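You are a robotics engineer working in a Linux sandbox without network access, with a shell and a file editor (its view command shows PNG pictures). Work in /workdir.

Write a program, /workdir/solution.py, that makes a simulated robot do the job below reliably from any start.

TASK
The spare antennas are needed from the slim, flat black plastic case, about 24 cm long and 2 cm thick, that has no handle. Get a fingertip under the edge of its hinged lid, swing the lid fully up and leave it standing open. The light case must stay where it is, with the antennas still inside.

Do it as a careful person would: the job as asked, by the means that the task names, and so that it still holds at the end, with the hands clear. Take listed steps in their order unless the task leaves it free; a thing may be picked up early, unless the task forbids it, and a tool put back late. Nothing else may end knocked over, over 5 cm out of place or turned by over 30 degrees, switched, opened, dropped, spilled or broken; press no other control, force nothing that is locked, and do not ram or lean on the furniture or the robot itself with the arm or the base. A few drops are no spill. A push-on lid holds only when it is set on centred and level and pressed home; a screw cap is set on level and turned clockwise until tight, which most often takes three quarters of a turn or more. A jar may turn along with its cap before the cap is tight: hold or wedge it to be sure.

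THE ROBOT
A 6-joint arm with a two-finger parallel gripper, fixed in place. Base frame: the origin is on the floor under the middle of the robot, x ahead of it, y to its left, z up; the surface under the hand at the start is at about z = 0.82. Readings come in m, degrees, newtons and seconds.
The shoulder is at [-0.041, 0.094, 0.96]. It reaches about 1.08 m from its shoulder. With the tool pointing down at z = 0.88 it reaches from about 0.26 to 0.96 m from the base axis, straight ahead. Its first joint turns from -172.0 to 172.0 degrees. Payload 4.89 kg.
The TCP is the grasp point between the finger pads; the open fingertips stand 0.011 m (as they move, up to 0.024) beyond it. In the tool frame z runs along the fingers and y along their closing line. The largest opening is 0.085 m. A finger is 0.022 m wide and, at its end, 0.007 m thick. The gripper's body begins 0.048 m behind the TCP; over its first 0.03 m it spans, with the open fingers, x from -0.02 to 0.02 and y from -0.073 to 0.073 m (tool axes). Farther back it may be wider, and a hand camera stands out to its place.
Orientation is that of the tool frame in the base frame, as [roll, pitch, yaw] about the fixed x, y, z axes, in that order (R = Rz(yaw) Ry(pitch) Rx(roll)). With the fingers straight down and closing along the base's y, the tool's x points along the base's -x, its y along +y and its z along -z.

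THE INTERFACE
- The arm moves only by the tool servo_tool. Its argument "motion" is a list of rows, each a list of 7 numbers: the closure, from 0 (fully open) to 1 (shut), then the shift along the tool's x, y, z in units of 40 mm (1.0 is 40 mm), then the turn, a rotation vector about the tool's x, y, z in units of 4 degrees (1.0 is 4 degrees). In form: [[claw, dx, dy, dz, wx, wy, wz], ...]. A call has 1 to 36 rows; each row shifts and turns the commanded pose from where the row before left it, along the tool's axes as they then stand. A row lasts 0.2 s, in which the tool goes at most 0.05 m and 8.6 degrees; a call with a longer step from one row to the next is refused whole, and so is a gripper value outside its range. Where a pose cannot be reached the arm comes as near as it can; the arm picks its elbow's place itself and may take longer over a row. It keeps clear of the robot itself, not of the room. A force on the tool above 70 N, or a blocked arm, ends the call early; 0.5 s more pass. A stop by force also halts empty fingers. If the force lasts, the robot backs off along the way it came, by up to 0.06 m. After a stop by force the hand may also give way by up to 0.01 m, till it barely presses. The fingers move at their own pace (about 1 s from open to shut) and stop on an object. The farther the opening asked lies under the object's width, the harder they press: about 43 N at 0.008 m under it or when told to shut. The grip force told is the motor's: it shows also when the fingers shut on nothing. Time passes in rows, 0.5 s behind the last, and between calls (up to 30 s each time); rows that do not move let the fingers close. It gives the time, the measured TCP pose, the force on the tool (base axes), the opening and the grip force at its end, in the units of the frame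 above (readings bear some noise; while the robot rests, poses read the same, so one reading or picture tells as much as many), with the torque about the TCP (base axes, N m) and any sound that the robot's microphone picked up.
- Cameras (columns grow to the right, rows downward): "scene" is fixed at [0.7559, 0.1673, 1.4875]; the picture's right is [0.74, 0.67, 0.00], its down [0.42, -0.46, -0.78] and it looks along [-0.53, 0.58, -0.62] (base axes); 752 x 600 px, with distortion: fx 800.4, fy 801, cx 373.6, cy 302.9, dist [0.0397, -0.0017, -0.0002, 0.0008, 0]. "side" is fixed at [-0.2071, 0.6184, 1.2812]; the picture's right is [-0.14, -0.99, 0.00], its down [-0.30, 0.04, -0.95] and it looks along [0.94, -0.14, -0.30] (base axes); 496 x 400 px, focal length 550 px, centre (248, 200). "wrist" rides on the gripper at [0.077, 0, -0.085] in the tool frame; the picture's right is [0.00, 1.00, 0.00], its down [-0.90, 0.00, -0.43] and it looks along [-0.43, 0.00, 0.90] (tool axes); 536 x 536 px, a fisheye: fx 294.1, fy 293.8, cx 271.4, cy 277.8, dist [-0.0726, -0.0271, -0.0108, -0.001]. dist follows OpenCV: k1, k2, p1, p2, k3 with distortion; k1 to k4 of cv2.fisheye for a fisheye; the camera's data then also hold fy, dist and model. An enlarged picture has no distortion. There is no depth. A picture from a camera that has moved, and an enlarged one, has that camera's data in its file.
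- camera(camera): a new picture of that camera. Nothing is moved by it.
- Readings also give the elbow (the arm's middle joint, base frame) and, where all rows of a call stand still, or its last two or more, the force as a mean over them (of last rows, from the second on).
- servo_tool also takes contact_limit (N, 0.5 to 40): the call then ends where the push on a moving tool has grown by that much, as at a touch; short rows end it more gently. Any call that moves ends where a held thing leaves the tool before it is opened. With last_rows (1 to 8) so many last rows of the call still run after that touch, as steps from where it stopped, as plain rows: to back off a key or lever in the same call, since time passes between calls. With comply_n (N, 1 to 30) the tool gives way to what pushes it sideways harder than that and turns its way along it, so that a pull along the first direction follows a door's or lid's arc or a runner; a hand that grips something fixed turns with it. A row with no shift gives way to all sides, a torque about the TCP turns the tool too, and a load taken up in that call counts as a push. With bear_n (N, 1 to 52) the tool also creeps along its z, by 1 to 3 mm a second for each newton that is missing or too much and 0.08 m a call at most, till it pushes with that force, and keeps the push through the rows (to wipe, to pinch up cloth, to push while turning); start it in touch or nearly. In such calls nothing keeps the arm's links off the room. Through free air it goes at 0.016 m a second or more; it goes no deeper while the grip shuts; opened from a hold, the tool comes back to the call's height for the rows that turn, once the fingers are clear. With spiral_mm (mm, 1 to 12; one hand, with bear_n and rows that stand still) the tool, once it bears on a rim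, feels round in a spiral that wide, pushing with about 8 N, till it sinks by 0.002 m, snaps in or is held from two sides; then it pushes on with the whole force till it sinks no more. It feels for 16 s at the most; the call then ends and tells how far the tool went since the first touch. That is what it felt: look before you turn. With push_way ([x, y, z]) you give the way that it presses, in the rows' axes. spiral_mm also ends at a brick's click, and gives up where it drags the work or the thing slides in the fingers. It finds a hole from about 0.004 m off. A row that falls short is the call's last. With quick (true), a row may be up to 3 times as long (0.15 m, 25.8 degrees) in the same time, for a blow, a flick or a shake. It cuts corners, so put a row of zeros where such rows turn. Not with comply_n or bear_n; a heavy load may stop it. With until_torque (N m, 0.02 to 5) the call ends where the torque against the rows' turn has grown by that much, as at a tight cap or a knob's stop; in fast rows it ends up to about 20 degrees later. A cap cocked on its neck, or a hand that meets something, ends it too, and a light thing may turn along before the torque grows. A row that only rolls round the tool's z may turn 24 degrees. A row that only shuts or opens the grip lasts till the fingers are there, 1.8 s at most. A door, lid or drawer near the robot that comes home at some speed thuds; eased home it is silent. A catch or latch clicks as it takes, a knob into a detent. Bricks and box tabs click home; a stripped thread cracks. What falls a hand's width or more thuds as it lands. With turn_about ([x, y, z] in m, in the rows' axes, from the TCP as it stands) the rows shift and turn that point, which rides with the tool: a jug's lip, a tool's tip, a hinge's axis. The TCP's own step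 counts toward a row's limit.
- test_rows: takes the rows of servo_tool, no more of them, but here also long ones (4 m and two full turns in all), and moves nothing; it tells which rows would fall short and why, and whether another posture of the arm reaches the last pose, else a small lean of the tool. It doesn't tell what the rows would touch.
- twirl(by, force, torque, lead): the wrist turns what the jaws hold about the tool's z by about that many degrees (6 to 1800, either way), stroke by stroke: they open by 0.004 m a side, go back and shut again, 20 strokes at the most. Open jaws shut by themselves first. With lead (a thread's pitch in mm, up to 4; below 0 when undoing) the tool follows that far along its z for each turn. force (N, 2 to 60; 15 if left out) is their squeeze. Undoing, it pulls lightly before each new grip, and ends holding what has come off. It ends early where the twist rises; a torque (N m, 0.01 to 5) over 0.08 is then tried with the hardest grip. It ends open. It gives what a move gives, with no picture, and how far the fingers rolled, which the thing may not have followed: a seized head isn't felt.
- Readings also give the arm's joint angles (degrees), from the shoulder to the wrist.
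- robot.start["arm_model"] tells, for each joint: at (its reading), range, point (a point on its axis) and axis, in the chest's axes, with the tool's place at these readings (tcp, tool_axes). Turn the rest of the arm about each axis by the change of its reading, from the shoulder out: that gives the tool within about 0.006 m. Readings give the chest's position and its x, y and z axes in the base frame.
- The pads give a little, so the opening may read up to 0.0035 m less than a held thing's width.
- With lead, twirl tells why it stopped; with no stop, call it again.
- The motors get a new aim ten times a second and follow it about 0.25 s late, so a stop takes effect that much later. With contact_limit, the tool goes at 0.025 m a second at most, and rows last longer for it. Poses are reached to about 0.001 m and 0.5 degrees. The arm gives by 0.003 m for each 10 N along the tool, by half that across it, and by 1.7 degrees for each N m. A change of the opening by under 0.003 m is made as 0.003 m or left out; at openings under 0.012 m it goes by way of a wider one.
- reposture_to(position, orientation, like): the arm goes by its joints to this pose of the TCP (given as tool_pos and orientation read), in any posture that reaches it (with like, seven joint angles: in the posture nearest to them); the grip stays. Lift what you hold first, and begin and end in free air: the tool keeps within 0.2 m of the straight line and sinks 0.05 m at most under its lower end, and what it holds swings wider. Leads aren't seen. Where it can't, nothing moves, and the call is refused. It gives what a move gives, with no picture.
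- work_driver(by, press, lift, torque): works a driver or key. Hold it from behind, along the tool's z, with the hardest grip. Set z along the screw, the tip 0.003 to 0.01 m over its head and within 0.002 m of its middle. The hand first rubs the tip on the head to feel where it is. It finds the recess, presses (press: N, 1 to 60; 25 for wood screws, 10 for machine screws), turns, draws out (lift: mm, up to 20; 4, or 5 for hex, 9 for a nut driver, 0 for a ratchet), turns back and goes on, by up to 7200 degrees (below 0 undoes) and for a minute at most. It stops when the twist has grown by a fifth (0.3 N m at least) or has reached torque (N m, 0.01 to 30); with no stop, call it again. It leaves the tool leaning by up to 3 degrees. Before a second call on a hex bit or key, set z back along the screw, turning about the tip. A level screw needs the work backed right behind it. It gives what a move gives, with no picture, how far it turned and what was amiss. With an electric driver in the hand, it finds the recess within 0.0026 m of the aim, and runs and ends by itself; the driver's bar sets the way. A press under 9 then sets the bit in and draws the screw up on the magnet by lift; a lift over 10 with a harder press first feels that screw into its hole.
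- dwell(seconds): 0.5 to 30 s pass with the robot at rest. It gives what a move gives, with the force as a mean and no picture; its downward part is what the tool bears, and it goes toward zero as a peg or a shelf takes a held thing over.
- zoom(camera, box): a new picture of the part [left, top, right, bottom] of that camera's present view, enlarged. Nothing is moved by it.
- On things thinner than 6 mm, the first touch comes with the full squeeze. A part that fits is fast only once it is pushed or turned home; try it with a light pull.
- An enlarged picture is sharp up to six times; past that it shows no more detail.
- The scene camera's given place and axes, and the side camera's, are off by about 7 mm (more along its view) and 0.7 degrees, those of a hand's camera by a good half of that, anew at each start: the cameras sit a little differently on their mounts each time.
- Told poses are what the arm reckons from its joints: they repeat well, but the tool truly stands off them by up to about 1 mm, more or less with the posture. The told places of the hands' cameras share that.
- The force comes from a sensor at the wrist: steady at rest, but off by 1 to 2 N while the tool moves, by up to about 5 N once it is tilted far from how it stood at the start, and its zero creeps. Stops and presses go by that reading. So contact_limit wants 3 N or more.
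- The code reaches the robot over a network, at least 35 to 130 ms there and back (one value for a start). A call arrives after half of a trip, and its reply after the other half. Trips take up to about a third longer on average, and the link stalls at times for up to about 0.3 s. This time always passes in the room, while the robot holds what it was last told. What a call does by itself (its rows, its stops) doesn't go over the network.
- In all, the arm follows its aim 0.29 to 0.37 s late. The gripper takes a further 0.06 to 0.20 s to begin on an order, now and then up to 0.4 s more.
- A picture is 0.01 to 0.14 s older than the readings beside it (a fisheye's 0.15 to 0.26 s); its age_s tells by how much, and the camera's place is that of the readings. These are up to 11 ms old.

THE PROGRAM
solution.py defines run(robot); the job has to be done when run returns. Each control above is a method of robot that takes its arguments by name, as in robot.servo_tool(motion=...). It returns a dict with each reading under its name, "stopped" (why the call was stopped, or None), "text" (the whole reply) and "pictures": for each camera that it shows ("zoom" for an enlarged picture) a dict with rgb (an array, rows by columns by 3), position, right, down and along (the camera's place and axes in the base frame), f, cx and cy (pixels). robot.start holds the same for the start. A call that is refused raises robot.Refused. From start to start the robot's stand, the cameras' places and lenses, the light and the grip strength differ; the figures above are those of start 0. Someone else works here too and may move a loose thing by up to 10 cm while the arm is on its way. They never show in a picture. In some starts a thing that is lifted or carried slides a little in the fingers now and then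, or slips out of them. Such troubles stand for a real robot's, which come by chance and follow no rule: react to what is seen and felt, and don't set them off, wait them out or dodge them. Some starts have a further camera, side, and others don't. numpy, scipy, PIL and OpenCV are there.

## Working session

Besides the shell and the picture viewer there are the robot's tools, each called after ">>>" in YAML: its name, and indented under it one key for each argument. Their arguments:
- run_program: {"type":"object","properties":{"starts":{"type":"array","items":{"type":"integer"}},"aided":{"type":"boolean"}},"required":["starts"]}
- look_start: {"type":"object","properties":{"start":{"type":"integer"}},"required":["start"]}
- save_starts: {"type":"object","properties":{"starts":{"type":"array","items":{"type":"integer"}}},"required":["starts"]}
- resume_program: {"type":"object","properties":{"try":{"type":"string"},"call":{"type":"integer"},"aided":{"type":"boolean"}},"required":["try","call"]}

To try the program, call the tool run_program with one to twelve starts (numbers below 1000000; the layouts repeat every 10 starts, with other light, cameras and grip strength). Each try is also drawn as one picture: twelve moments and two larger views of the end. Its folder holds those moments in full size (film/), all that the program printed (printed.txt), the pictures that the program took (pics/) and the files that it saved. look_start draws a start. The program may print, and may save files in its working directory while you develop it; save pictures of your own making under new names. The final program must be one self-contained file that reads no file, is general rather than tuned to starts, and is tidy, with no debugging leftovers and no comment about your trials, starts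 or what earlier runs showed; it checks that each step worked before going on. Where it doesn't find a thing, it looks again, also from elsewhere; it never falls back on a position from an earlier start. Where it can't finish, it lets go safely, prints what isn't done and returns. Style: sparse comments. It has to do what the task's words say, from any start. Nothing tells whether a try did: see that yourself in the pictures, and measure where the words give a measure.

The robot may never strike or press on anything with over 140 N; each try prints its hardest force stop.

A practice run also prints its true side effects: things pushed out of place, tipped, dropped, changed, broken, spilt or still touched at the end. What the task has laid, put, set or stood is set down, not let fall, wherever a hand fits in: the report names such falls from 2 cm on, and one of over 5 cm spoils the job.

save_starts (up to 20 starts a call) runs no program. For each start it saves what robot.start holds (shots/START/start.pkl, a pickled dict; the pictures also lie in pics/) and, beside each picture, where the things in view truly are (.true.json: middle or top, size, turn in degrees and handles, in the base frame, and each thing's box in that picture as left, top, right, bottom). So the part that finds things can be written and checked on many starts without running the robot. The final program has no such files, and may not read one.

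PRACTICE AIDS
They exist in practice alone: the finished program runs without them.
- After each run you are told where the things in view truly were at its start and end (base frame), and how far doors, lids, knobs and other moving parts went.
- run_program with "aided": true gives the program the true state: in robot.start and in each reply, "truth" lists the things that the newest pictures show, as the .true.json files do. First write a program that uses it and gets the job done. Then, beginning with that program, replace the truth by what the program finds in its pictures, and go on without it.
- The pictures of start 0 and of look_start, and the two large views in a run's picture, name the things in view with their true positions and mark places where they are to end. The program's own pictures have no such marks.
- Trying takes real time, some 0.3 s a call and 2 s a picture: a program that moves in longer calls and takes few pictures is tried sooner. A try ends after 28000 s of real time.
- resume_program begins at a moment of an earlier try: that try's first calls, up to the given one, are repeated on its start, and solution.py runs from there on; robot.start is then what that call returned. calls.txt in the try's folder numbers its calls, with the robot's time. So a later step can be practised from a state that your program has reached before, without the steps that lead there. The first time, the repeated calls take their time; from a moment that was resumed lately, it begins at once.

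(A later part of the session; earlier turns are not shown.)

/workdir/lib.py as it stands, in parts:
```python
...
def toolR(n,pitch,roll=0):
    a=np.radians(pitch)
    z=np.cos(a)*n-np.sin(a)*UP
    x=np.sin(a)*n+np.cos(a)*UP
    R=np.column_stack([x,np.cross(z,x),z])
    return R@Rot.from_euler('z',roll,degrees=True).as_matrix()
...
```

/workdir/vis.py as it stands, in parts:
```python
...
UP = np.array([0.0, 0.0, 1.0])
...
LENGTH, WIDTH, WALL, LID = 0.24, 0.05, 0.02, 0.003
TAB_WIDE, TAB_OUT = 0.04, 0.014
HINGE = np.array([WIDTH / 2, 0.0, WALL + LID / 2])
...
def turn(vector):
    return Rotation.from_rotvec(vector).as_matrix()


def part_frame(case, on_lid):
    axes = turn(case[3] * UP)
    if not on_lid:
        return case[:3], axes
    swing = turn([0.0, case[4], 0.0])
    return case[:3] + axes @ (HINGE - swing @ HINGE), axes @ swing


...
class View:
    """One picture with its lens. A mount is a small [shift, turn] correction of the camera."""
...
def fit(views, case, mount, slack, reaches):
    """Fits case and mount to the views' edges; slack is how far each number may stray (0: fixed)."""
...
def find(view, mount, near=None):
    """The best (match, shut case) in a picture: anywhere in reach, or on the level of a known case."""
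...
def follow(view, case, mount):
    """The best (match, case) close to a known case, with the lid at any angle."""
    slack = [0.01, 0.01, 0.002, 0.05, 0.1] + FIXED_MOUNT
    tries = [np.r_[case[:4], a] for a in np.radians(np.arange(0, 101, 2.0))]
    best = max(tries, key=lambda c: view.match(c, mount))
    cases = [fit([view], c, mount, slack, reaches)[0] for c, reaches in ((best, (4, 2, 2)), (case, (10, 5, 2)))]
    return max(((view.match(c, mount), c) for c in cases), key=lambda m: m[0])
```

View /workdir/v/m.png

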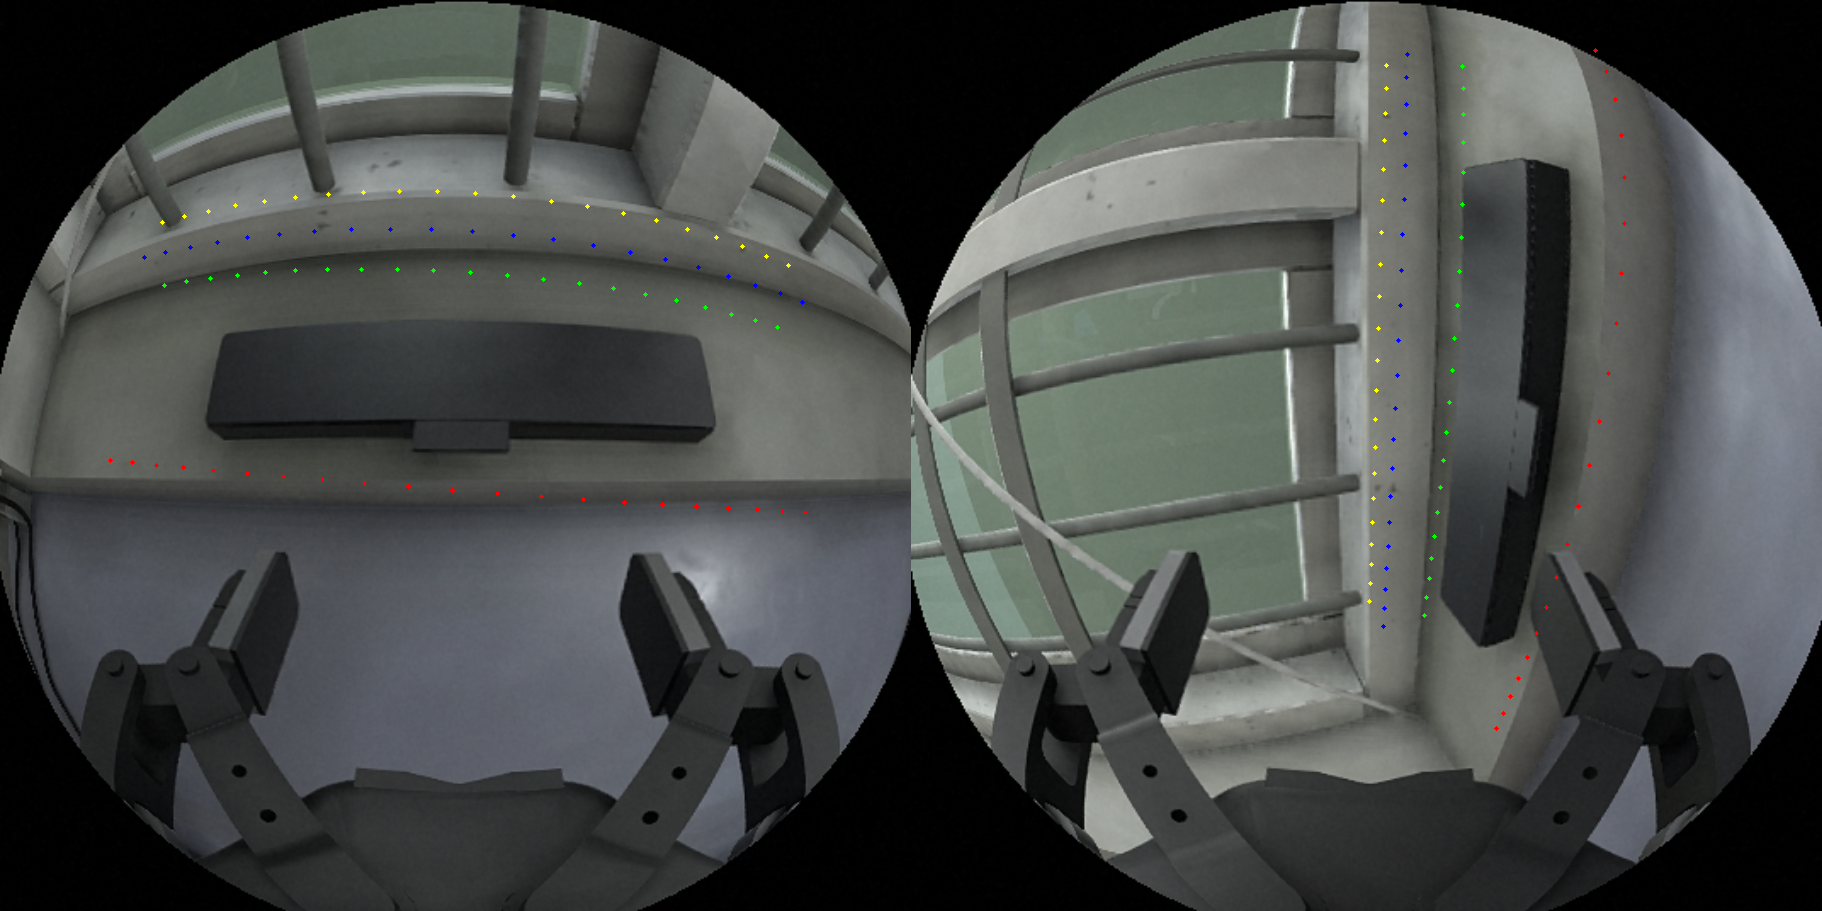

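```bash
cd /workdir && ls && cat lib.py common.py exp6.py && cat vis.py
```

```text
common.py
dat.py
exp1.py
exp2.py
exp3.py
exp4.py
exp5.py
exp6.py
kin.py
lib.py
mont.py
mp.py
pics
runs
shots
solution.py
start0
t1.py
t2.py
t3.py
t4.py
t5.py
v
vis.py
import numpy as np, cv2
from scipy.spatial.transform import Rotation as Rot
UP=np.array([0,0,1.])
def pose(r):
    return np.array(r['tool_pos'],float), Rot.from_euler('xyz',r['orientation'],degrees=True).as_matrix()
def rows_to(p,R,way,claw,step=0.03,turn=6.0):
    rows=[]
    for q,S in way:
        rv=Rot.from_matrix(R.T@S).as_rotvec()
        k=max(1,int(np.ceil(max(np.linalg.norm(q-p)/step,np.degrees(np.linalg.norm(rv))/turn)-1e-6)))
        d=(q-p)/k; dR=Rot.from_rotvec(rv/k).as_matrix()
        for i in range(k):
            rows.append([claw,*(R.T@d/0.04),*(np.degrees(rv/k)/4)])
            R=R@dR
        p=q
    return [[float(x) for x in r] for r in rows]
class Arm:
    def __init__(s,robot):
        s.robot=robot; s.r=robot.start; s.claw=0.0
    def go(s,way,claw=None,step=0.03,turn=6.0,**kw):
        if claw is not None: s.claw=claw
        p,R=pose(s.r)
        rows=rows_to(p,R,way,s.claw,step,turn)
        for i in range(0,len(rows),36):
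            s.r=s.robot.servo_tool(motion=rows[i:i+36],**kw)
            if s.r['stopped']: break
        p,R=pose(s.r)
        print('go',np.round(p,4),'err',np.round((p-way[-1][0])*1000,1),round(np.degrees(Rot.from_matrix(R.T@way[-1][1]).magnitude()),2),'F',s.r['wrist_force'],'T',s.r['ft_torque'],s.r['stopped'],s.r['joint angles'],s.r['finger_gap'], 't',s.r['t'])
        return s.r
def toolR(n,pitch,roll=0):
    a=np.radians(pitch)
    z=np.cos(a)*n-np.sin(a)*UP
    x=np.sin(a)*n+np.cos(a)*UP
    R=np.column_stack([x,np.cross(z,x),z])
    return R@Rot.from_euler('z',roll,degrees=True).as_matrix()
def project(c,P):
    P=np.atleast_2d(P)-np.array(c['position'])
    x,y,z=P@np.array(c['right']),P@np.array(c['down']),P@np.array(c['along'])
    d=c.get('dist')
    if c.get('model')=='fisheye':
        r=np.hypot(x,y)+1e-12; t=np.arctan2(r,z); t2=t*t
        s=t*(1+t2*(d[0]+t2*(d[1]+t2*(d[2]+t2*d[3]))))/r
        u,v=x*s,y*s
    else:
        u,v=x/z,y/z
        if d is not None:
            r2=u*u+v*v; k=1+r2*(d[0]+r2*(d[1]+r2*d[4]))
            u,v=u*k+2*d[2]*u*v+d[3]*(r2+2*u*u),v*k+d[2]*(r2+2*v*v)+2*d[3]*u*v
    return np.column_stack([c['cx']+c['f']*u,c['cy']+c.get('fy',c['f'])*v])
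def zoom_at(robot,name,cam,P,half):
    u,v=project(cam,P)[0]
    h,w=cam['rgb'].shape[:2]
    a=half*w/h
    u=np.clip(u,a,w-a);v=np.clip(v,half,h-half)
    return robot.zoom(camera=name,box=[int(u-a),int(v-half),int(u+a),int(v+half)])
N=np.array([np.cos(np.radians(49)),np.sin(np.radians(49)),0]); L=np.cross(UP,N)
def tr(r,H=None):
    o=''
    for t in r.get('truth',[]):
        if t['name']=='antenna case lid':
            d=np.array(t['pivot'])-H
            o+=f" lid {t['now']} piv n{d@N*1000:.0f} l{d@L*1000:.0f} z{d[2]*1000:.0f}"
        if t['name']=='antenna case': o+=f" yaw {t['yaw']} tilt {t['tilt']}"
    snd=[l for l in r['text'].split('\n') if 'sound' in l or 'hear' in l]
    return o+' '+' '.join(snd)
def nz(f):
    f=np.array(f); return np.round([f@N,f@L,f[2]],2)
def tipz(g): return 0.011+np.sqrt(0.05715**2-(g/2-0.0053)**2)-0.0434
class Arm:
    def __init__(s,robot):
        s.robot=robot; s.r=robot.start; s.claw=0.0
    def go(s,way,claw=None,step=0.03,turn=6.0,**kw):
        if claw is not None: s.claw=claw
        p,R=pose(s.r)
        rows=rows_to(p,R,way,s.claw,step,turn)
        for i in range(0,len(rows),36):
            s.r=s.robot.servo_tool(motion=rows[i:i+36],**kw)
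            if s.r['stopped']: print('stopped',s.r['stopped']);break
        return s.r
import pickle
def lidof(r): return [t for t in r['truth'] if t['name']=='antenna case lid'][0]
def run(robot):
    s=robot.start; log=[]
    H0=np.array(lidof(s)['pivot']); n=N; H=H0
    A=Arm(robot); r=s; g=0.085; phi=20
    S=toolR(n,phi,90); z=S[:,2]
    tip=np.array([0,g/2,tipz(g)])
    def look(tag,zoom=False):
        nonlocal H
        robot.dwell(seconds=0.5)
        r=robot.camera(camera='wrist'); log.append((tag,{k:v for k,v in r.items()}))
        H=np.array(lidof(r)['pivot'])
        if tag in('V0','V4','pop','end'): print(tag,tr(r,H0),end='|')
        if zoom:
            log.append((tag+'z',dict(zoom_at(robot,'wrist',r['pictures']['wrist'],H-0.04*n,70))))
    pre=H-0.27*n; pre[2]=1.14
    A.go([(pre,toolR(n,75,180))])
    A.r=robot.reposture_to(position=pre.tolist(),orientation=Rot.from_matrix(toolR(n,40,0)).as_euler('xyz',degrees=True).tolist(),like=[44,0,0,100,0,-86,0])
    look('V0')
    A.go([(H-0.125*n+0.08*UP,toolR(n,50,0))]); look('V1',True)
    A.go([(H-0.14*n+0.09*UP,toolR(n,25,-90))],turn=8); look('V2',True)
    def E(th,r=0.063):
        a=np.radians(th); return H+r*(-np.cos(a)*n+np.sin(a)*UP)-0.0015*(np.sin(a)*n+np.cos(a)*UP)
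    def P(th,s=0.008):
        return (E(th)+s*z if th<phi else E(th,0.063-s))-S@tip
    A.go([(H-0.14*n+0.09*UP,toolR(n,25,0)),(P(0)-0.07*n+0.05*UP,S)],turn=8); look('V3',True)
    A.go([(P(0)-0.03*n-0.002*UP,S)],step=0.015); look('V4')
    p0=P(0)
    A.go([(p0-0.003*UP,S)],step=0.005,contact_limit=3)
    r=A.go([(p0+0.008*UP-0.002*n,S)],step=0.001)
    r=A.go([(p0-0.002*UP-0.01*n,S)],step=0.003)
    look('pop')
    A.go([(P(4),S)],step=0.003)
    last=np.random.default_rng(int(s['tool_pos'][0]*1e4)).choice([30,60,80,88,98,98])
    r=A.go([(P(th),S) for th in np.linspace(4,last,30)],step=0.004,contact_limit=5)
    A.go([(P(last)-0.10*n,S)],step=0.015); look('end')
    A.go([(H-0.14*n+0.09*UP,toolR(n,35,0))],turn=8); look('end2',True)
    pickle.dump(log,open('log.pkl','wb'))
"""Opens the antenna case: a fingertip goes under the lid's tab and follows the hinge's arc."""
import itertools

import cv2
import numpy as np
from scipy.ndimage import map_coordinates
from scipy.optimize import least_squares
from scipy.spatial.transform import Rotation

UP = np.array([0.0, 0.0, 1.0])

# Case frame: origin under its middle, x toward the hinge, z up.
# A case's state is [x, y, z, yaw, lid angle], in metres and radians.
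LENGTH, WIDTH, WALL, LID = 0.24, 0.05, 0.02, 0.003
TAB_WIDE, TAB_OUT = 0.04, 0.014
HINGE = np.array([WIDTH / 2, 0.0, WALL + LID / 2])
PARTS = [
    ((-WIDTH / 2, -LENGTH / 2, 0.0), (WIDTH / 2, LENGTH / 2, WALL), False),
    ((-WIDTH / 2, -LENGTH / 2, WALL), (WIDTH / 2, LENGTH / 2, WALL + LID), True),
    ((-WIDTH / 2 - TAB_OUT, -TAB_WIDE / 2, WALL), (-WIDTH / 2, TAB_WIDE / 2, WALL + LID), True),
]
HEIGHTS = (0.76, 1.02)
BLACK, GLOSSY, BACKGROUND = 0, 1, 2
FIXED_MOUNT = [0] * 6

# The open gripper in the tool frame, as boxes that hide things from its camera.
GRIPPER = [
    ((-0.014, 0.038, -0.03), (0.014, 0.058, 0.015)),
    ((-0.014, -0.058, -0.03), (0.014, -0.038, 0.015)),
    ((-0.021, 0.022, -0.06), (0.021, 0.078, -0.026)),
    ((-0.021, -0.078, -0.06), (0.021, -0.022, -0.026)),
    ((-0.03, -0.078, -0.12), (0.03, 0.078, -0.055)),
]


def unit(v):
    return v / (np.linalg.norm(v, axis=-1, keepdims=True) + 1e-12)


def turn(vector):
    return Rotation.from_rotvec(vector).as_matrix()


def part_frame(case, on_lid):
    axes = turn(case[3] * UP)
    if not on_lid:
        return case[:3], axes
    swing = turn([0.0, case[4], 0.0])
    return case[:3] + axes @ (HINGE - swing @ HINGE), axes @ swing


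def to_base(case, points, on_lid):
    (o0, a0), (o1, a1) = part_frame(case, False), part_frame(case, True)
    return np.where(on_lid[:, None], o1 + points @ a1.T, o0 + points @ a0.T)


def edge_samples():
    points, ways, on_lid = [], [], []
    for (low, high, moves), k in itertools.product(PARTS, range(3)):
        span = high[k] - low[k]
        if span < 0.008:
            continue
        count = int(np.clip(span / 0.004, 3, 30))
        i, j = (k + 1) % 3, (k + 2) % 3
        for s, a, b in itertools.product(np.linspace(low[k] + 0.004, high[k] - 0.004, count),
                                         (low[i], high[i]), (low[j], high[j])):
            points.append(np.roll([s, a, b], k))
            ways.append(np.eye(3)[k])
            on_lid.append(moves)
    return np.array(points), np.array(ways), np.array(on_lid)


EDGE_POINTS, EDGE_WAYS, EDGE_ON_LID = edge_samples()


def hit_box(eye, rays, frame, low, high):
    """Distance to the box along each ray (inf for a miss), and whether its top is met."""
    origin, axes = frame
    start, way = (eye - origin) @ axes, rays @ axes + 1e-12
    a, b = (np.array(low) - start) / way, (np.array(high) - start) / way
    enter, leave = np.minimum(a, b), np.maximum(a, b).min(1)
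    hit = (enter.max(1) < leave) & (leave > 0)
    return np.where(hit, enter.max(1), np.inf), (enter.argmax(1) == 2) & (way[:, 2] < 0)


def shade(case, eye, points):
    """What the eye sees toward each point: a black face, the lid's glossy top or background."""
    rays = unit(points - eye)
    nearest, kind = np.full(len(rays), np.inf), np.full(len(rays), BACKGROUND)
    for low, high, on_lid in PARTS:
        depth, top = hit_box(eye, rays, part_frame(case, on_lid), low, high)
        kind = np.where(depth < nearest, np.where(top & on_lid, GLOSSY, BLACK), kind)
        nearest = np.minimum(nearest, depth)
    return kind, nearest


class View:
    """One picture with its lens. A mount is a small [shift, turn] correction of the camera."""

    def __init__(self, picture, tool=None):
        self.tool = tool
        self.eye = np.array(picture["position"], float)
        axes = np.column_stack([picture["right"], picture["down"], picture["along"]])
        self.axes = Rotation.from_matrix(axes).as_matrix()
        self.gray = cv2.GaussianBlur(np.asarray(picture["rgb"], np.float32).mean(2), (0, 0), 0.7)
        self.focal = np.array([picture["f"], picture.get("fy", picture["f"])])
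        self.centre = np.array([picture["cx"], picture["cy"]]) - 0.5
        self.fisheye = picture.get("model") == "fisheye"
        k = picture.get("dist")
        k = np.zeros(5) if k is None else k
        self.angles = np.linspace(0.0, 1.2 if self.fisheye else 1.0, 1500)
        r = self.angles if self.fisheye else np.tan(self.angles)
        terms = [k[3], k[2], k[1], k[0], 1] if self.fisheye else [k[4], k[1], k[0], 1]
        self.radii = np.maximum.accumulate(r * np.polyval(terms, r * r))

    def placed(self, mount):
        return self.eye + self.axes @ mount[:3], self.axes @ turn(mount[3:])

    def project(self, points, mount):
        eye, axes = self.placed(mount)
        p = (points - eye) @ axes
        angle = np.arctan2(np.hypot(p[:, 0], p[:, 1]), p[:, 2])
        radius = np.interp(angle, self.angles, self.radii, right=9.0)
        return self.centre + self.focal * unit(p[:, :2]) * radius[:, None]

    def rays(self, pixels):
        p = (pixels - self.centre) / self.focal
        angle = np.interp(np.linalg.norm(p, axis=1), self.radii, self.angles)
        return np.column_stack([unit(p) * np.sin(angle)[:, None], np.cos(angle)]) @ self.axes.T

    def shows(self, pixels):
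        rows, columns = self.gray.shape
        inside = np.all((pixels > 3) & (pixels < [columns - 4, rows - 4]), axis=1)
        if self.fisheye:
            inside &= np.linalg.norm(pixels - self.centre, axis=1) < 0.49 * columns
        if self.tool is not None:
            rays = self.rays(pixels)
            for low, high in GRIPPER:
                inside &= np.isinf(hit_box(self.eye, rays, self.tool, low, high)[0])
        return inside

    def grays(self, pixels):
        return map_coordinates(self.gray, [pixels[..., 1], pixels[..., 0]], order=1, mode="nearest")

    def edges(self, case, mount, reach):
        """Looks for each visible edge sample of the model within reach pixels across it."""
        eye = self.placed(mount)[0]
        points = to_base(case, EDGE_POINTS, EDGE_ON_LID)
        ways = unit(to_base(case, EDGE_POINTS + EDGE_WAYS, EDGE_ON_LID) - points)
        across = unit(np.cross(ways, points - eye)) * 5e-5
        (plus, depth_a), (minus, depth_b) = shade(case, eye, points + across), shade(case, eye, points - across)
        in_front = np.minimum(depth_a, depth_b) > np.linalg.norm(points - eye, axis=1) - 0.002
        index = np.flatnonzero((plus != minus) & in_front)
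        points, ways = points[index], ways[index]
        across = across[index] * np.sign(plus - minus)[index, None]
        at = self.project(points, mount)
        along = unit(self.project(points + 1e-3 * ways, mount) - at)
        normal = along[:, ::-1] * [1, -1]
        normal *= np.sign(np.sum(normal * (self.project(points + across, mount) - at), 1))[:, None]

        steps = np.arange(-reach - 1.5, reach + 1.6, 0.5)
        line = at[:, None] + steps[:, None] * normal[:, None]
        profile = np.mean([self.grays(line + s * along[:, None]) for s in (-1, 0, 1)], axis=0)
        rise = profile[:, 4:] - profile[:, :-4]
        glossy = np.minimum(plus, minus)[index] == GLOSSY
        rise = np.where(glossy[:, None], np.maximum(rise, -0.5 * rise), rise)
        contrast = rise / (profile[:, 4:] + profile[:, :-4] + 16)
        peak = (rise[:, 1:-1] >= rise[:, :-2]) & (rise[:, 1:-1] > rise[:, 2:])
        merit = np.where(peak, contrast[:, 1:-1], 0) / (1 + (steps[3:-3] / reach) ** 2)
        best, row = merit.argmax(1) + 1, np.arange(len(index))
        before, top, after = (rise[row, best + s] for s in (-1, 0, 1))
        offset = steps[best + 2] + 0.25 * np.clip((before - after) / (before - 2 * top + after - 1e-9), -1, 1)
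        shown = self.shows(at)
        strength = np.clip((merit.max(1) - 0.02) / 0.08, 0, 1) * shown
        return dict(index=index, normal=normal, found=at + offset[:, None] * normal,
                    offset=offset, strength=strength, shown=shown)

    def match(self, case, mount):
        """0 to 1: how well the long edges and both ends of the model lie on the picture's edges."""
        e = self.edges(case, mount, 2)
        good = np.sqrt(e["strength"]) * np.exp(-(e["offset"] / 1.2) ** 2)
        y, on_lid = EDGE_POINTS[e["index"], 1], EDGE_ON_LID[e["index"]]
        end = np.abs(y) > LENGTH / 2 - 1e-4
        groups = [~end & on_lid, ~end & ~on_lid, end & (y > 0), end & (y < 0)]
        scores = [good[g].sum() / max((e["shown"] & g).sum(), 0.6 * g.sum(), 1) for g in groups]
        return float(np.prod(np.maximum(scores, 0.02)) ** 0.25)


def fit(views, case, mount, slack, reaches):
    """Fits case and mount to the views' edges; slack is how far each number may stray (0: fixed)."""
    guess, slack = np.r_[case, mount], np.array(slack, float)
    free = slack > 0

    def state(step):
        s = guess.copy()
        s[free] += step * slack[free]
        return s[:5], s[5:]

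    def misfit(step, seen, scale):
        case, mount = state(step)
        out = [step]
        for view, e in zip(views, seen):
            at = view.project(to_base(case, EDGE_POINTS[e["index"]], EDGE_ON_LID[e["index"]]), mount)
            gap = np.sum((at - e["found"]) * e["normal"], 1) / scale
            out.append(np.sign(gap) * np.sqrt(np.log1p(gap * gap) * e["strength"]))
        return np.concatenate(out)

    step = np.zeros(free.sum())
    for reach in reaches:
        seen = [view.edges(*state(step), reach) for view in views]
        step = least_squares(misfit, step, args=(seen, 0.3 * reach), method="lm", max_nfev=60,
                             ftol=1e-3, xtol=1e-3).x
    return state(step)


def dark_bars(view, mount):
    """Yields each long dark patch as its middle, length and facing on a plane 1 m under the eye."""
    axes = view.placed(mount)[1] @ view.axes.T
    for level in np.percentile(view.gray, 75) * np.array([0.14, 0.19, 0.25, 0.32, 0.4, 0.5, 0.6, 0.7]):
        dark = cv2.morphologyEx((view.gray < level).astype(np.uint8), cv2.MORPH_OPEN, np.ones((3, 3)))
        for outline in cv2.findContours(dark, cv2.RETR_LIST, cv2.CHAIN_APPROX_NONE)[0]:
            pixels = outline[:, 0].astype(float)
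            if not 70 < len(pixels) < 2000:
                continue
            rays = view.rays(pixels[view.shows(pixels)]) @ axes.T
            if len(rays) < 70 or rays[:, 2].max() > -0.1:
                continue
            middle, sides, angle = cv2.minAreaRect((rays[:, :2] / -rays[:, 2:]).astype(np.float32))
            if 1.7 < max(sides) / max(min(sides), 1e-6) < 30:
                yield np.array([*middle, -1.0]), max(sides), np.radians(angle + 90 * (sides[0] > sides[1]))


def find(view, mount, near=None):
    """The best (match, shut case) in a picture: anywhere in reach, or on the level of a known case."""
    eye = view.placed(mount)[0]
    seeds = []
    for middle, length, yaw in dark_bars(view, mount):
        back, side = turn(yaw * UP).T[:2]
        outline = LENGTH + WALL * abs(middle @ side)
        drop = outline / length if near is None else eye[2] - near[2] - WALL / 2
        place = eye + drop * middle - WALL / 2 * UP
        spare = (outline - length * drop) / 2
        if not (HEIGHTS[0] < place[2] < HEIGHTS[1] and 0.3 < np.hypot(*place[:2]) < 1.15 and -0.02 < spare < 0.08):
            continue
        if near is not None and np.linalg.norm(place - near[:3]) > 0.2:
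            continue
        if back @ place < 0:
            yaw, back = yaw + np.pi, -back
        for a, b in itertools.product((0.0, WIDTH / 2), (0.0, spare, -spare)):
            seed = np.r_[place + a * back + b * side, yaw, 0.0]
            if not any(np.linalg.norm((seed - s)[:4] / [1, 1, 1, 10]) < 0.006 for s in seeds):
                seeds.append(seed)
    slack = [0.03, 0.03, 0.03 if near is None else 0.01, 0.1, 0] + FIXED_MOUNT
    cases = [fit([view], seed, mount, slack, (12, 8, 4, 2))[0] for seed in seeds]
    return max(((view.match(c, mount), c) for c in cases), key=lambda m: m[0], default=(0.0, None))


def follow(view, case, mount):
    """The best (match, case) close to a known case, with the lid at any angle."""
    slack = [0.01, 0.01, 0.002, 0.05, 0.1] + FIXED_MOUNT
    tries = [np.r_[case[:4], a] for a in np.radians(np.arange(0, 101, 2.0))]
    best = max(tries, key=lambda c: view.match(c, mount))
    cases = [fit([view], c, mount, slack, reaches)[0] for c, reaches in ((best, (4, 2, 2)), (case, (10, 5, 2)))]
    return max(((view.match(c, mount), c) for c in cases), key=lambda m: m[0])
```

```bash
cd /workdir && cat mp.py mont.py kin.py dat.py t2.py t4.py; ls runs; ls runs/007_start8; cat runs/007_start8/calls.txt
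```

```text
import sys,glob,cv2
from mont import mont
d=sys.argv[1]; pat=sys.argv[2] if len(sys.argv)>2 else '*'
cols=int(sys.argv[3]) if len(sys.argv)>3 else 3
sz=int(sys.argv[4]) if len(sys.argv)>4 else 560
fs=sorted(sum([glob.glob(f'{d}/pics/{p}.png') for p in pat.split(',')],[]))
print(fs)
cv2.imwrite('v/m.png',mont([cv2.imread(f) for f in fs],cols,sz,sz,[f.split('/')[-1][:-4] for f in fs]))
import pickle,cv2,numpy as np,sys
def mont(ims,cols,w,h,labels=None):
    rows=(len(ims)+cols-1)//cols
    M=np.zeros((rows*h,cols*w,3),np.uint8)
    for k,im in enumerate(ims):
        s=min(w/im.shape[1],h/im.shape[0])
        r=cv2.resize(im,(int(im.shape[1]*s),int(im.shape[0]*s)),interpolation=cv2.INTER_AREA if s<1 else cv2.INTER_CUBIC)
        if labels: cv2.putText(r,str(labels[k]),(5,20),0,0.6,(0,255,255),2)
        M[k//cols*h:k//cols*h+r.shape[0],k%cols*w:k%cols*w+r.shape[1]]=r
    return M
if __name__=='__main__':
    for cam in ['scene','wrist','side']:
        ims=[];L=[]
        for i in range(20):
            s=pickle.load(open(f'shots/{i}/start.pkl','rb'))
            if cam in s['pictures']:
                ims.append(s['pictures'][cam]['rgb'][...,::-1].copy());L.append(i)
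        cv2.imwrite(f'v/m_{cam}.png',mont(ims,5,380,320 if cam!='wrist' else 380,L))
import pickle,numpy as np
from lib import *
from scipy.optimize import least_squares
s=pickle.load(open('shots/0/start.pkl','rb')); M=s['arm_model']
def fk(q):
    R=np.eye(3);t=np.array([0,0,0.96]);pts=[]
    for a,p,ax,q0 in zip(q,M['point'],M['axis'],M['at']):
        p=np.array(p);ax=np.array(ax)
        pts.append(R@p+t)
        if np.linalg.norm(ax)>0:
            D=Rot.from_rotvec(ax/np.linalg.norm(ax)*np.radians(a-q0)).as_matrix()
            t=t+R@(p-D@p);R=R@D
    return np.array(pts),R@np.array(M['tcp'])+t,R@np.array(M['tool_axes']).T
def ik(p,S,q0):
    def f(q):
        _,a,R=fk(q);return np.r_[a-p,0.2*Rot.from_matrix(R.T@S).as_rotvec(),1e-3*q[2]]
    return least_squares(f,q0).x
if __name__=='__main__':
    n=np.array([np.cos(np.radians(49)),np.sin(np.radians(49)),0])
    for off in [0,0.05,0.1]:
      for pitch in [25,35,45,55]:
        o=off*np.array([-.707,.707,0])
        q=ik(np.array([0.472,0.608,0.91])+o,toolR(n,pitch,90),[43.5, 20.7, 0.0, 119.9, 185.4, 86.2, -93.9])
        P,_,_=fk(q);print(off,pitch,np.round(q),np.round(P[3:6]-o,3).tolist())
import pickle,glob,numpy as np,cv2
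import vis
from lib import pose
def truecase(truth):
    l=[t for t in truth if t['name']=='antenna case lid'][0]
    ax=np.array(l['axis']); yaw=np.arctan2(-ax[0],ax[1]); 
    if abs(np.degrees(yaw)-49)<0.7: yaw=np.radians(49)
    n=np.array([np.cos(yaw),np.sin(yaw),0])
    p=np.array(l['pivot'])-0.025*n
    return np.array([p[0],p[1],0.873,yaw,np.radians(l['now'])])
def load(d):
    st=int(d.split('start')[-1]); s=pickle.load(open(f'shots/{st}/start.pkl','rb'))
    v0=vis.View(s['pictures']['wrist']); p,R=pose(s)
    out={}
    for t,r in pickle.load(open(d+'/log.pkl','rb')):
        v=vis.View(list(r['pictures'].values())[0])
        Rt=v.axes@v0.axes.T@R
        v.tool=(v.eye+v.axes@v0.axes.T@(p-v0.eye),Rt)
        v.rgb=list(r['pictures'].values())[0]['rgb']
        out[t]=(v,truecase(r['truth']))
    return out
def draw(v,case,mount,sc=2):
    im=cv2.resize(v.rgb[...,::-1],None,fx=sc,fy=sc,interpolation=cv2.INTER_CUBIC)
    im=(255*(im/255.)**0.7).astype(np.uint8)
    e=v.edges(case,mount,2)
    at=e['found']-e['offset'][:,None]*e['normal']
    for a,s,sh,o in zip(at,e['strength'],e['shown'],e['offset']):
        c=(255,0,0) if not sh else (0,255,0) if s>0.2 and abs(o)<1 else (0,0,255)
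        cv2.circle(im,tuple(np.round((a+0.5)*sc-0.5).astype(int).tolist()),1,c,-1)
    return im
def err(c,t):
    n=np.array([np.cos(t[3]),np.sin(t[3]),0]);l=np.cross([0,0,1],n);d=c[:3]-t[:3]
    return np.round([d@n*1000,d@l*1000,d[2]*1000,np.degrees(c[3]-t[3]),np.degrees(c[4]-t[4])],1)
from dat import *
import time,json,os,sys
np.set_printoptions(suppress=True,linewidth=200)
good=[];bad=[];miss=[];az=[]
for st in sorted(map(int,os.listdir('shots'))):
    s=pickle.load(open(f'shots/{st}/start.pkl','rb'))
    tr=sum([json.load(open(f))['things'] for f in glob.glob(f'shots/{st}/pics/*.true.json')],[])
    T=truecase(tr); ok=[]
    p=s['pictures']['scene']; a=p['position']+p['along']*(0.85-p['position'][2])/p['along'][2]; az.append(round(np.degrees(np.arctan2(a[1],a[0]))))
    for k,p in s['pictures'].items():
        v=vis.View(p,pose(s) if k=='wrist' else None)
        m,c=vis.find(v,np.zeros(6))
        if c is None: continue
        v.match(c,np.zeros(6))
        d=np.linalg.norm(c[:3]-T[:3])
        (good if d<0.06 else bad).append((round(m,2),round(float(v.ratio),2),st,k))
        if d<0.06 and m>0.55: ok.append(k)
    if 'scene' not in ok: miss.append((st,ok))
print('bad',sorted(bad)[-8:]);print('good',sorted(good)[:24],'max ratio',sorted(g[1] for g in good)[-8:]);print(miss); print(sorted(az))
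from dat import *
import time
np.set_printoptions(suppress=True,linewidth=200)
for d in sorted(glob.glob('runs/007_*')):
    D=load(d); Z=np.zeros(6)
    m0,c=vis.find(D['V0'][0],Z); o=[f'{m0:.2f} {err(c,D["V0"][1])}']
    for k in ['V1','V2','V3','V4']:
        o.append('%.2f/%.2f'%(vis.find(D[k][0],Z,c)[0],vis.follow(D[k][0],c,Z)[0]))
    vs=[D[k][0] for k in ['V0','V1','V2','V3']]
    c,m=vis.fit(vs,c,Z,[.02,.02,.02,.1,0]+[.004]*3+[.008]*3,[16,10,6,4,2,2])
    print(d,*o,err(c,D['V1'][1]))
    for k in ['V4','pop','end','end2']:
        t0=time.time(); q,c2=vis.follow(D[k][0],c,m)
        print('     ',k,round(q,2),round(np.degrees(D[k][1][4]),1),err(c2,D[k][1]),round(time.time()-t0,2),end='')
    print()
002_start0
003_start0
004_start0
004_start1
004_start2
005_start0
005_start1
005_start2
005_start3
005_start4
005_start5
005_start6
005_start7
006_start5
007_start10
007_start11
007_start12
007_start13
007_start14
007_start15
007_start8
007_start9
calls.txt
film
film.png
log.pkl
pics
printed.txt
solution.py
1 2.6 s servo_tool
2 7.0 s reposture_to
3 8.1 s dwell
4 8.2 s camera
5 10.4 s servo_tool
6 11.5 s dwell
7 11.6 s camera
8 11.7 s zoom
9 14.7 s servo_tool
10 15.8 s dwell
11 15.9 s camera
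12 15.9 s zoom
13 21.4 s servo_tool
14 22.5 s dwell
15 22.7 s camera
16 22.8 s zoom
17 24.5 s servo_tool
18 25.6 s dwell
19 25.6 s camera
20 27.7 s servo_tool
21 30.8 s servo_tool
22 32.4 s servo_tool
23 33.5 s dwell
24 33.8 s camera
25 35.2 s servo_tool
26 41.9 s servo_tool
27 43.9 s servo_tool
28 45.0 s dwell
29 45.1 s camera
30 48.1 s servo_tool
31 49.2 s dwell
32 49.3 s camera
33 49.4 s zoom
```

View /workdir/start0/pics/000_scene.png

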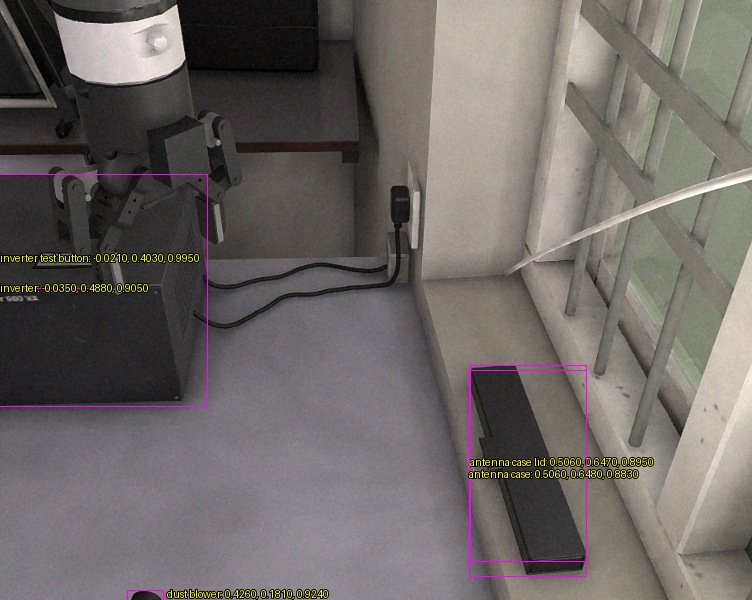

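```bash
cd /workdir && cat > act.py <<'EOF'


class Trouble(Exception):
    pass


def tool_axes(yaw, pitch, roll):
    """Fingers toward yaw and pitch degrees below level; roll 0 has the camera on top, 90 on the right."""
    return Rotation.from_euler("ZYZ", [yaw, np.radians(90 + pitch), np.radians(180 + roll)]).as_matrix()


class Arm:
    """Moves the open hand through poses, each a (position, axes) pair in the base frame."""

    def __init__(self, robot):
        self.robot = robot
        self.reply = robot.start

    def pose(self):
        return (np.array(self.reply["tool_pos"], float),
                Rotation.from_euler("xyz", self.reply["orientation"], degrees=True).as_matrix())

    def rows(self, way, step):
        place, axes = self.pose()
        for goal, goal_axes in way:
            swing = Rotation.from_matrix(axes.T @ goal_axes).as_rotvec()
            count = int(np.ceil(max(np.linalg.norm(goal - place) / step, np.linalg.norm(swing) / 0.12, 1)))
            for _ in range(count):
                yield [0.0, *(axes.T @ (goal - place) / count / 0.04).tolist(),
                       *(np.degrees(swing) / count / 4).tolist()]
                axes = axes @ turn(swing / count)
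            place = goal

    def try_move(self, way, step=0.03, **limits):
        """True if the hand came to the last pose without being stopped."""
        rows = list(self.rows(way, step))
        for first in range(0, len(rows), 36):
            self.reply = self.robot.servo_tool(motion=rows[first:first + 36], **limits)
            if self.reply["stopped"]:
                return False
        (place, axes), (goal, goal_axes) = self.pose(), way[-1]
        return np.linalg.norm(place - goal) < 0.008 and Rotation.from_matrix(axes.T @ goal_axes).magnitude() < 0.06

    def move(self, way, step=0.03):
        if not self.try_move(way, step):
            raise Trouble(f"the arm could not finish a move ({self.reply['stopped'] or 'it fell short'})")

    def withdraw(self):
        place, axes = self.pose()
        self.try_move([(place - 0.1 * axes[:, 2], axes)], step=0.01, contact_limit=8)

    def look(self):
        self.reply = self.robot.dwell(seconds=0.5)
        return View(self.robot.camera(camera="wrist")["pictures"]["wrist"], self.pose())

    def fixed_views(self):
        names = [name for name in self.robot.start["pictures"] if name != "wrist"]
        return [View(self.robot.camera(camera=name)["pictures"][name]) for name in names]


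def before(case, ahead, above, pitch, roll, aside=0.0):
    """A pose that faces the case, measured from the middle of its hinge."""
    origin, axes = part_frame(case, False)
    return origin + axes @ (HINGE + [-ahead, aside, above]), tool_axes(case[3], pitch, roll)


def under_tab(case, angle, back=0.0, up=0.0):
    """The pose at which the lower fingertip bears the tab with the lid at that angle (degrees)."""
    origin, frame = part_frame(np.r_[case[:4], np.radians(angle)], True)
    axes = tool_axes(case[3], PITCH, 90)
    rim = origin + frame @ [-WIDTH / 2 - TAB_OUT + 0.001, 0.0, WALL]
    tip = rim + BITE * (axes[:, 2] if angle < PITCH else frame[:, 0])
    return tip + turn(case[3] * UP) @ [-back, 0.0, up] - axes @ FINGERTIP, axes


def outlooks(arm):
    """Yields sets of new pictures: from where the hand is, then from places over the bench."""
    yield [arm.look()] + arm.fixed_views()
    scene = arm.robot.start["pictures"]["scene"]
    eye, along = np.array(scene["position"]), np.array(scene["along"])
    for x, y, _ in (eye + along * (BENCH - eye[2]) / along[2], arm.robot.start["tool_pos"]):
        azimuth = np.arctan2(y, x)
        for glance in np.radians([0, 50, -50]):
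            arm.move([(turn(azimuth * UP) @ [0.45, 0.0, TRAVEL_HEIGHT], tool_axes(azimuth + glance, 75, 180))])
            yield [arm.look()] + arm.fixed_views()


def search(arm):
    """Finds the case, then confirms it with the hand camera from in front of it."""
    place, axes = arm.pose()
    arm.move([(np.r_[place[:2], max(place[2], TRAVEL_HEIGHT)], axes)])
    for views in outlooks(arm):
        match, case = max((find(view, NO_MOUNT) for view in views), key=lambda m: m[0])
        if match < SURE:
            continue
        place, axes = before(case, 0.27, 0.0, 75, 180)
        arm.move([(np.r_[place[:2] * min(1.0, 0.6 / np.hypot(*place[:2])), TRAVEL_HEIGHT], axes)])
        match, case = find(arm.look(), NO_MOUNT)
        if match >= SURE:
            return case
    raise Trouble("the case was not found")


def raise_wrist(arm, case):
    """Changes to the posture in which the wrist stands above a nearly level hand, clear of the bench."""
    for ahead, above in ((0.27, 0.25), (0.3, 0.29), (0.24, 0.29)):
        arm.move([before(case, ahead, above, 75, 180)])
        place, axes = before(case, ahead, above, 40, 0)
        like = [float(q) for q in arm.reply["joint angles"]]
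        like[4:] = like[4] - 180, -like[5], 0.0
        try:
            arm.reply = arm.robot.reposture_to(
                position=place.tolist(), like=like,
                orientation=Rotation.from_matrix(axes).as_euler("xyz", degrees=True).tolist())
        except arm.robot.Refused:
            continue
        if arm.reply["stopped"]:
            break
        if arm.reply["joint angles"][5] < 0:
            return
    raise Trouble("the wrist could not be turned over")


def track(view, case, mount):
    """The case as this picture shows it, even if it has been moved; None if it is not made out."""
    match, seen = follow(view, case, mount)
    if match < SURE:
        match, seen = find(view, mount, near=case)
    return seen if match >= SURE else None


def survey(arm, case):
    """Measures the case and the hand camera's mount from four viewpoints that must agree."""
    for aside in (0.0, 0.02, -0.03, 0.05):
        views = []
        for viewpoint in VIEWPOINTS:
            place, axes = before(case, *viewpoint, aside)
            upright = tool_axes(case[3], viewpoint[2], 0)
            arm.move([((place + arm.pose()[0]) / 2, upright), (place, axes)])
            views.append(arm.look())
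            match, seen = find(views[-1], NO_MOUNT, near=case)
            if match >= SURE:
                case = seen
        slack = [0.02, 0.02, 0.02, 0.1, 0.03] + [0.004] * 3 + [0.008] * 3
        fitted, mount = fit(views, case, NO_MOUNT, slack, (16, 10, 6, 4, 2, 2))
        if min(view.match(fitted, mount) for view in views) >= SURE:
            return fitted, mount
    raise Trouble("the case could not be measured")


def release_catch(arm, case):
    # A slight pull toward the robot keeps the light case from tipping with the lid.
    if arm.try_move([under_tab(case, 0, up=-0.003)], step=0.005, contact_limit=4):
        arm.move([under_tab(case, 0, back=0.002, up=0.008)], step=0.001)
    arm.move([under_tab(case, 0, back=0.01, up=-0.002)], step=0.003)


def swing_lid(arm, case, start):
    """Follows the hinge's arc to the lid's stop, and backs straight off."""
    arc = [under_tab(case, angle) for angle in np.linspace(start, STOP + OVERRUN, 30)]
    arm.try_move(arc, step=0.004, contact_limit=5)
    place, axes = arm.pose()
    arm.move([(place - turn(case[3] * UP) @ [0.1, 0.0, 0.0], axes)], step=0.015)


def open_lid(arm, case, mount):
    """Looks before each step and takes the one that the lid's angle calls for."""
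    for _ in range(12):
        start = max(np.degrees(case[4]) - 6, 0)
        arm.move([under_tab(case, start, back=0.03 + 0.07 * np.sin(case[4]), up=-0.002)], step=0.015)
        seen = track(arm.look(), case, mount)
        if seen is None:
            case, mount = survey(arm, case)
            continue
        angle = np.degrees(seen[4])
        lined_up = np.linalg.norm((seen - case) / [0.005, 0.005, 0.005, 0.05, 0.25]) < 1
        case = seen
        if angle > STOP - 2.5:
            return case
        if lined_up and angle < UNLATCHED:
            release_catch(arm, case)
        elif lined_up:
            swing_lid(arm, case, max(angle - 6, 2))
            case[4] = np.radians(STOP)
    raise Trouble("the lid did not come fully up")


def run(robot):
    arm = Arm(robot)
    try:
        case = search(arm)
        raise_wrist(arm, case)
        case, mount = survey(arm, case)
        opened = open_lid(arm, case, mount)
        arm.move([before(opened, 0.18, 0.12, 35, 90)])
        print(f"The lid stands open at {np.degrees(opened[4]):.0f} degrees; "
              f"the case is {1000 * np.linalg.norm((opened - case)[:2]):.0f} mm from where it was measured.")
    except (Trouble, robot.Refused) as problem:
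        print(f"Not done: {problem}. The lid may not be open.")
        with contextlib.suppress(robot.Refused):
            arm.withdraw()
EOF
python3 - <<'EOF'
s=open('/workdir/vis.py').read()
s=s.replace('import itertools\n','import contextlib\nimport itertools\n')
s=s.replace('''FIXED_MOUNT = [0] * 6
''','''FIXED_MOUNT = [0] * 6
NO_MOUNT = np.zeros(6)
SURE = 0.6

BENCH, TRAVEL_HEIGHT = 0.82, 1.15
FINGERTIP = np.array([0.0, 0.0425, 0.011])
PITCH, BITE = 20.0, 0.008
UNLATCHED, STOP, OVERRUN = 3.5, 95.0, 3.0
VIEWPOINTS = [(0.27, 0.25, 40, 0), (0.125, 0.08, 50, 0), (0.14, 0.09, 25, -90), (0.125, 0.09, 20, 90)]
''')
open('/workdir/vis2.py','w').write(s)
EOF
cat vis2.py act.py > solution.py && python3 -c "
import solution as s, numpy as np
from lib import *
c=np.array([0.5,0.65,0.873,np.radians(49),0])
n=np.array([np.cos(c[3]),np.sin(c[3]),0])
print(np.abs(s.tool_axes(c[3],20,90)-toolR(n,20,90)).max())
H=s.before(c,0,0,0,0)[0]
for th in (0,4,19,21,60,98):
    p,R=s.under_tab(c,th); print(th, np.round([(p-H)@n,(p-H)[2]],4))
p,R=s.under_tab(c,0,0.07,0.05); print(np.round([(p-H)@n,(p-H)[2]],4))
"
```

```text
3.3306690738754696e-16
0 [-0.0513  0.0395]
4 [-0.0512  0.0439]
19 [-0.0483  0.0601]
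21 [-0.0477  0.062 ]
60 [-0.0246  0.0906]
98 [0.0104 0.0984]
[-0.1213  0.0895]
```

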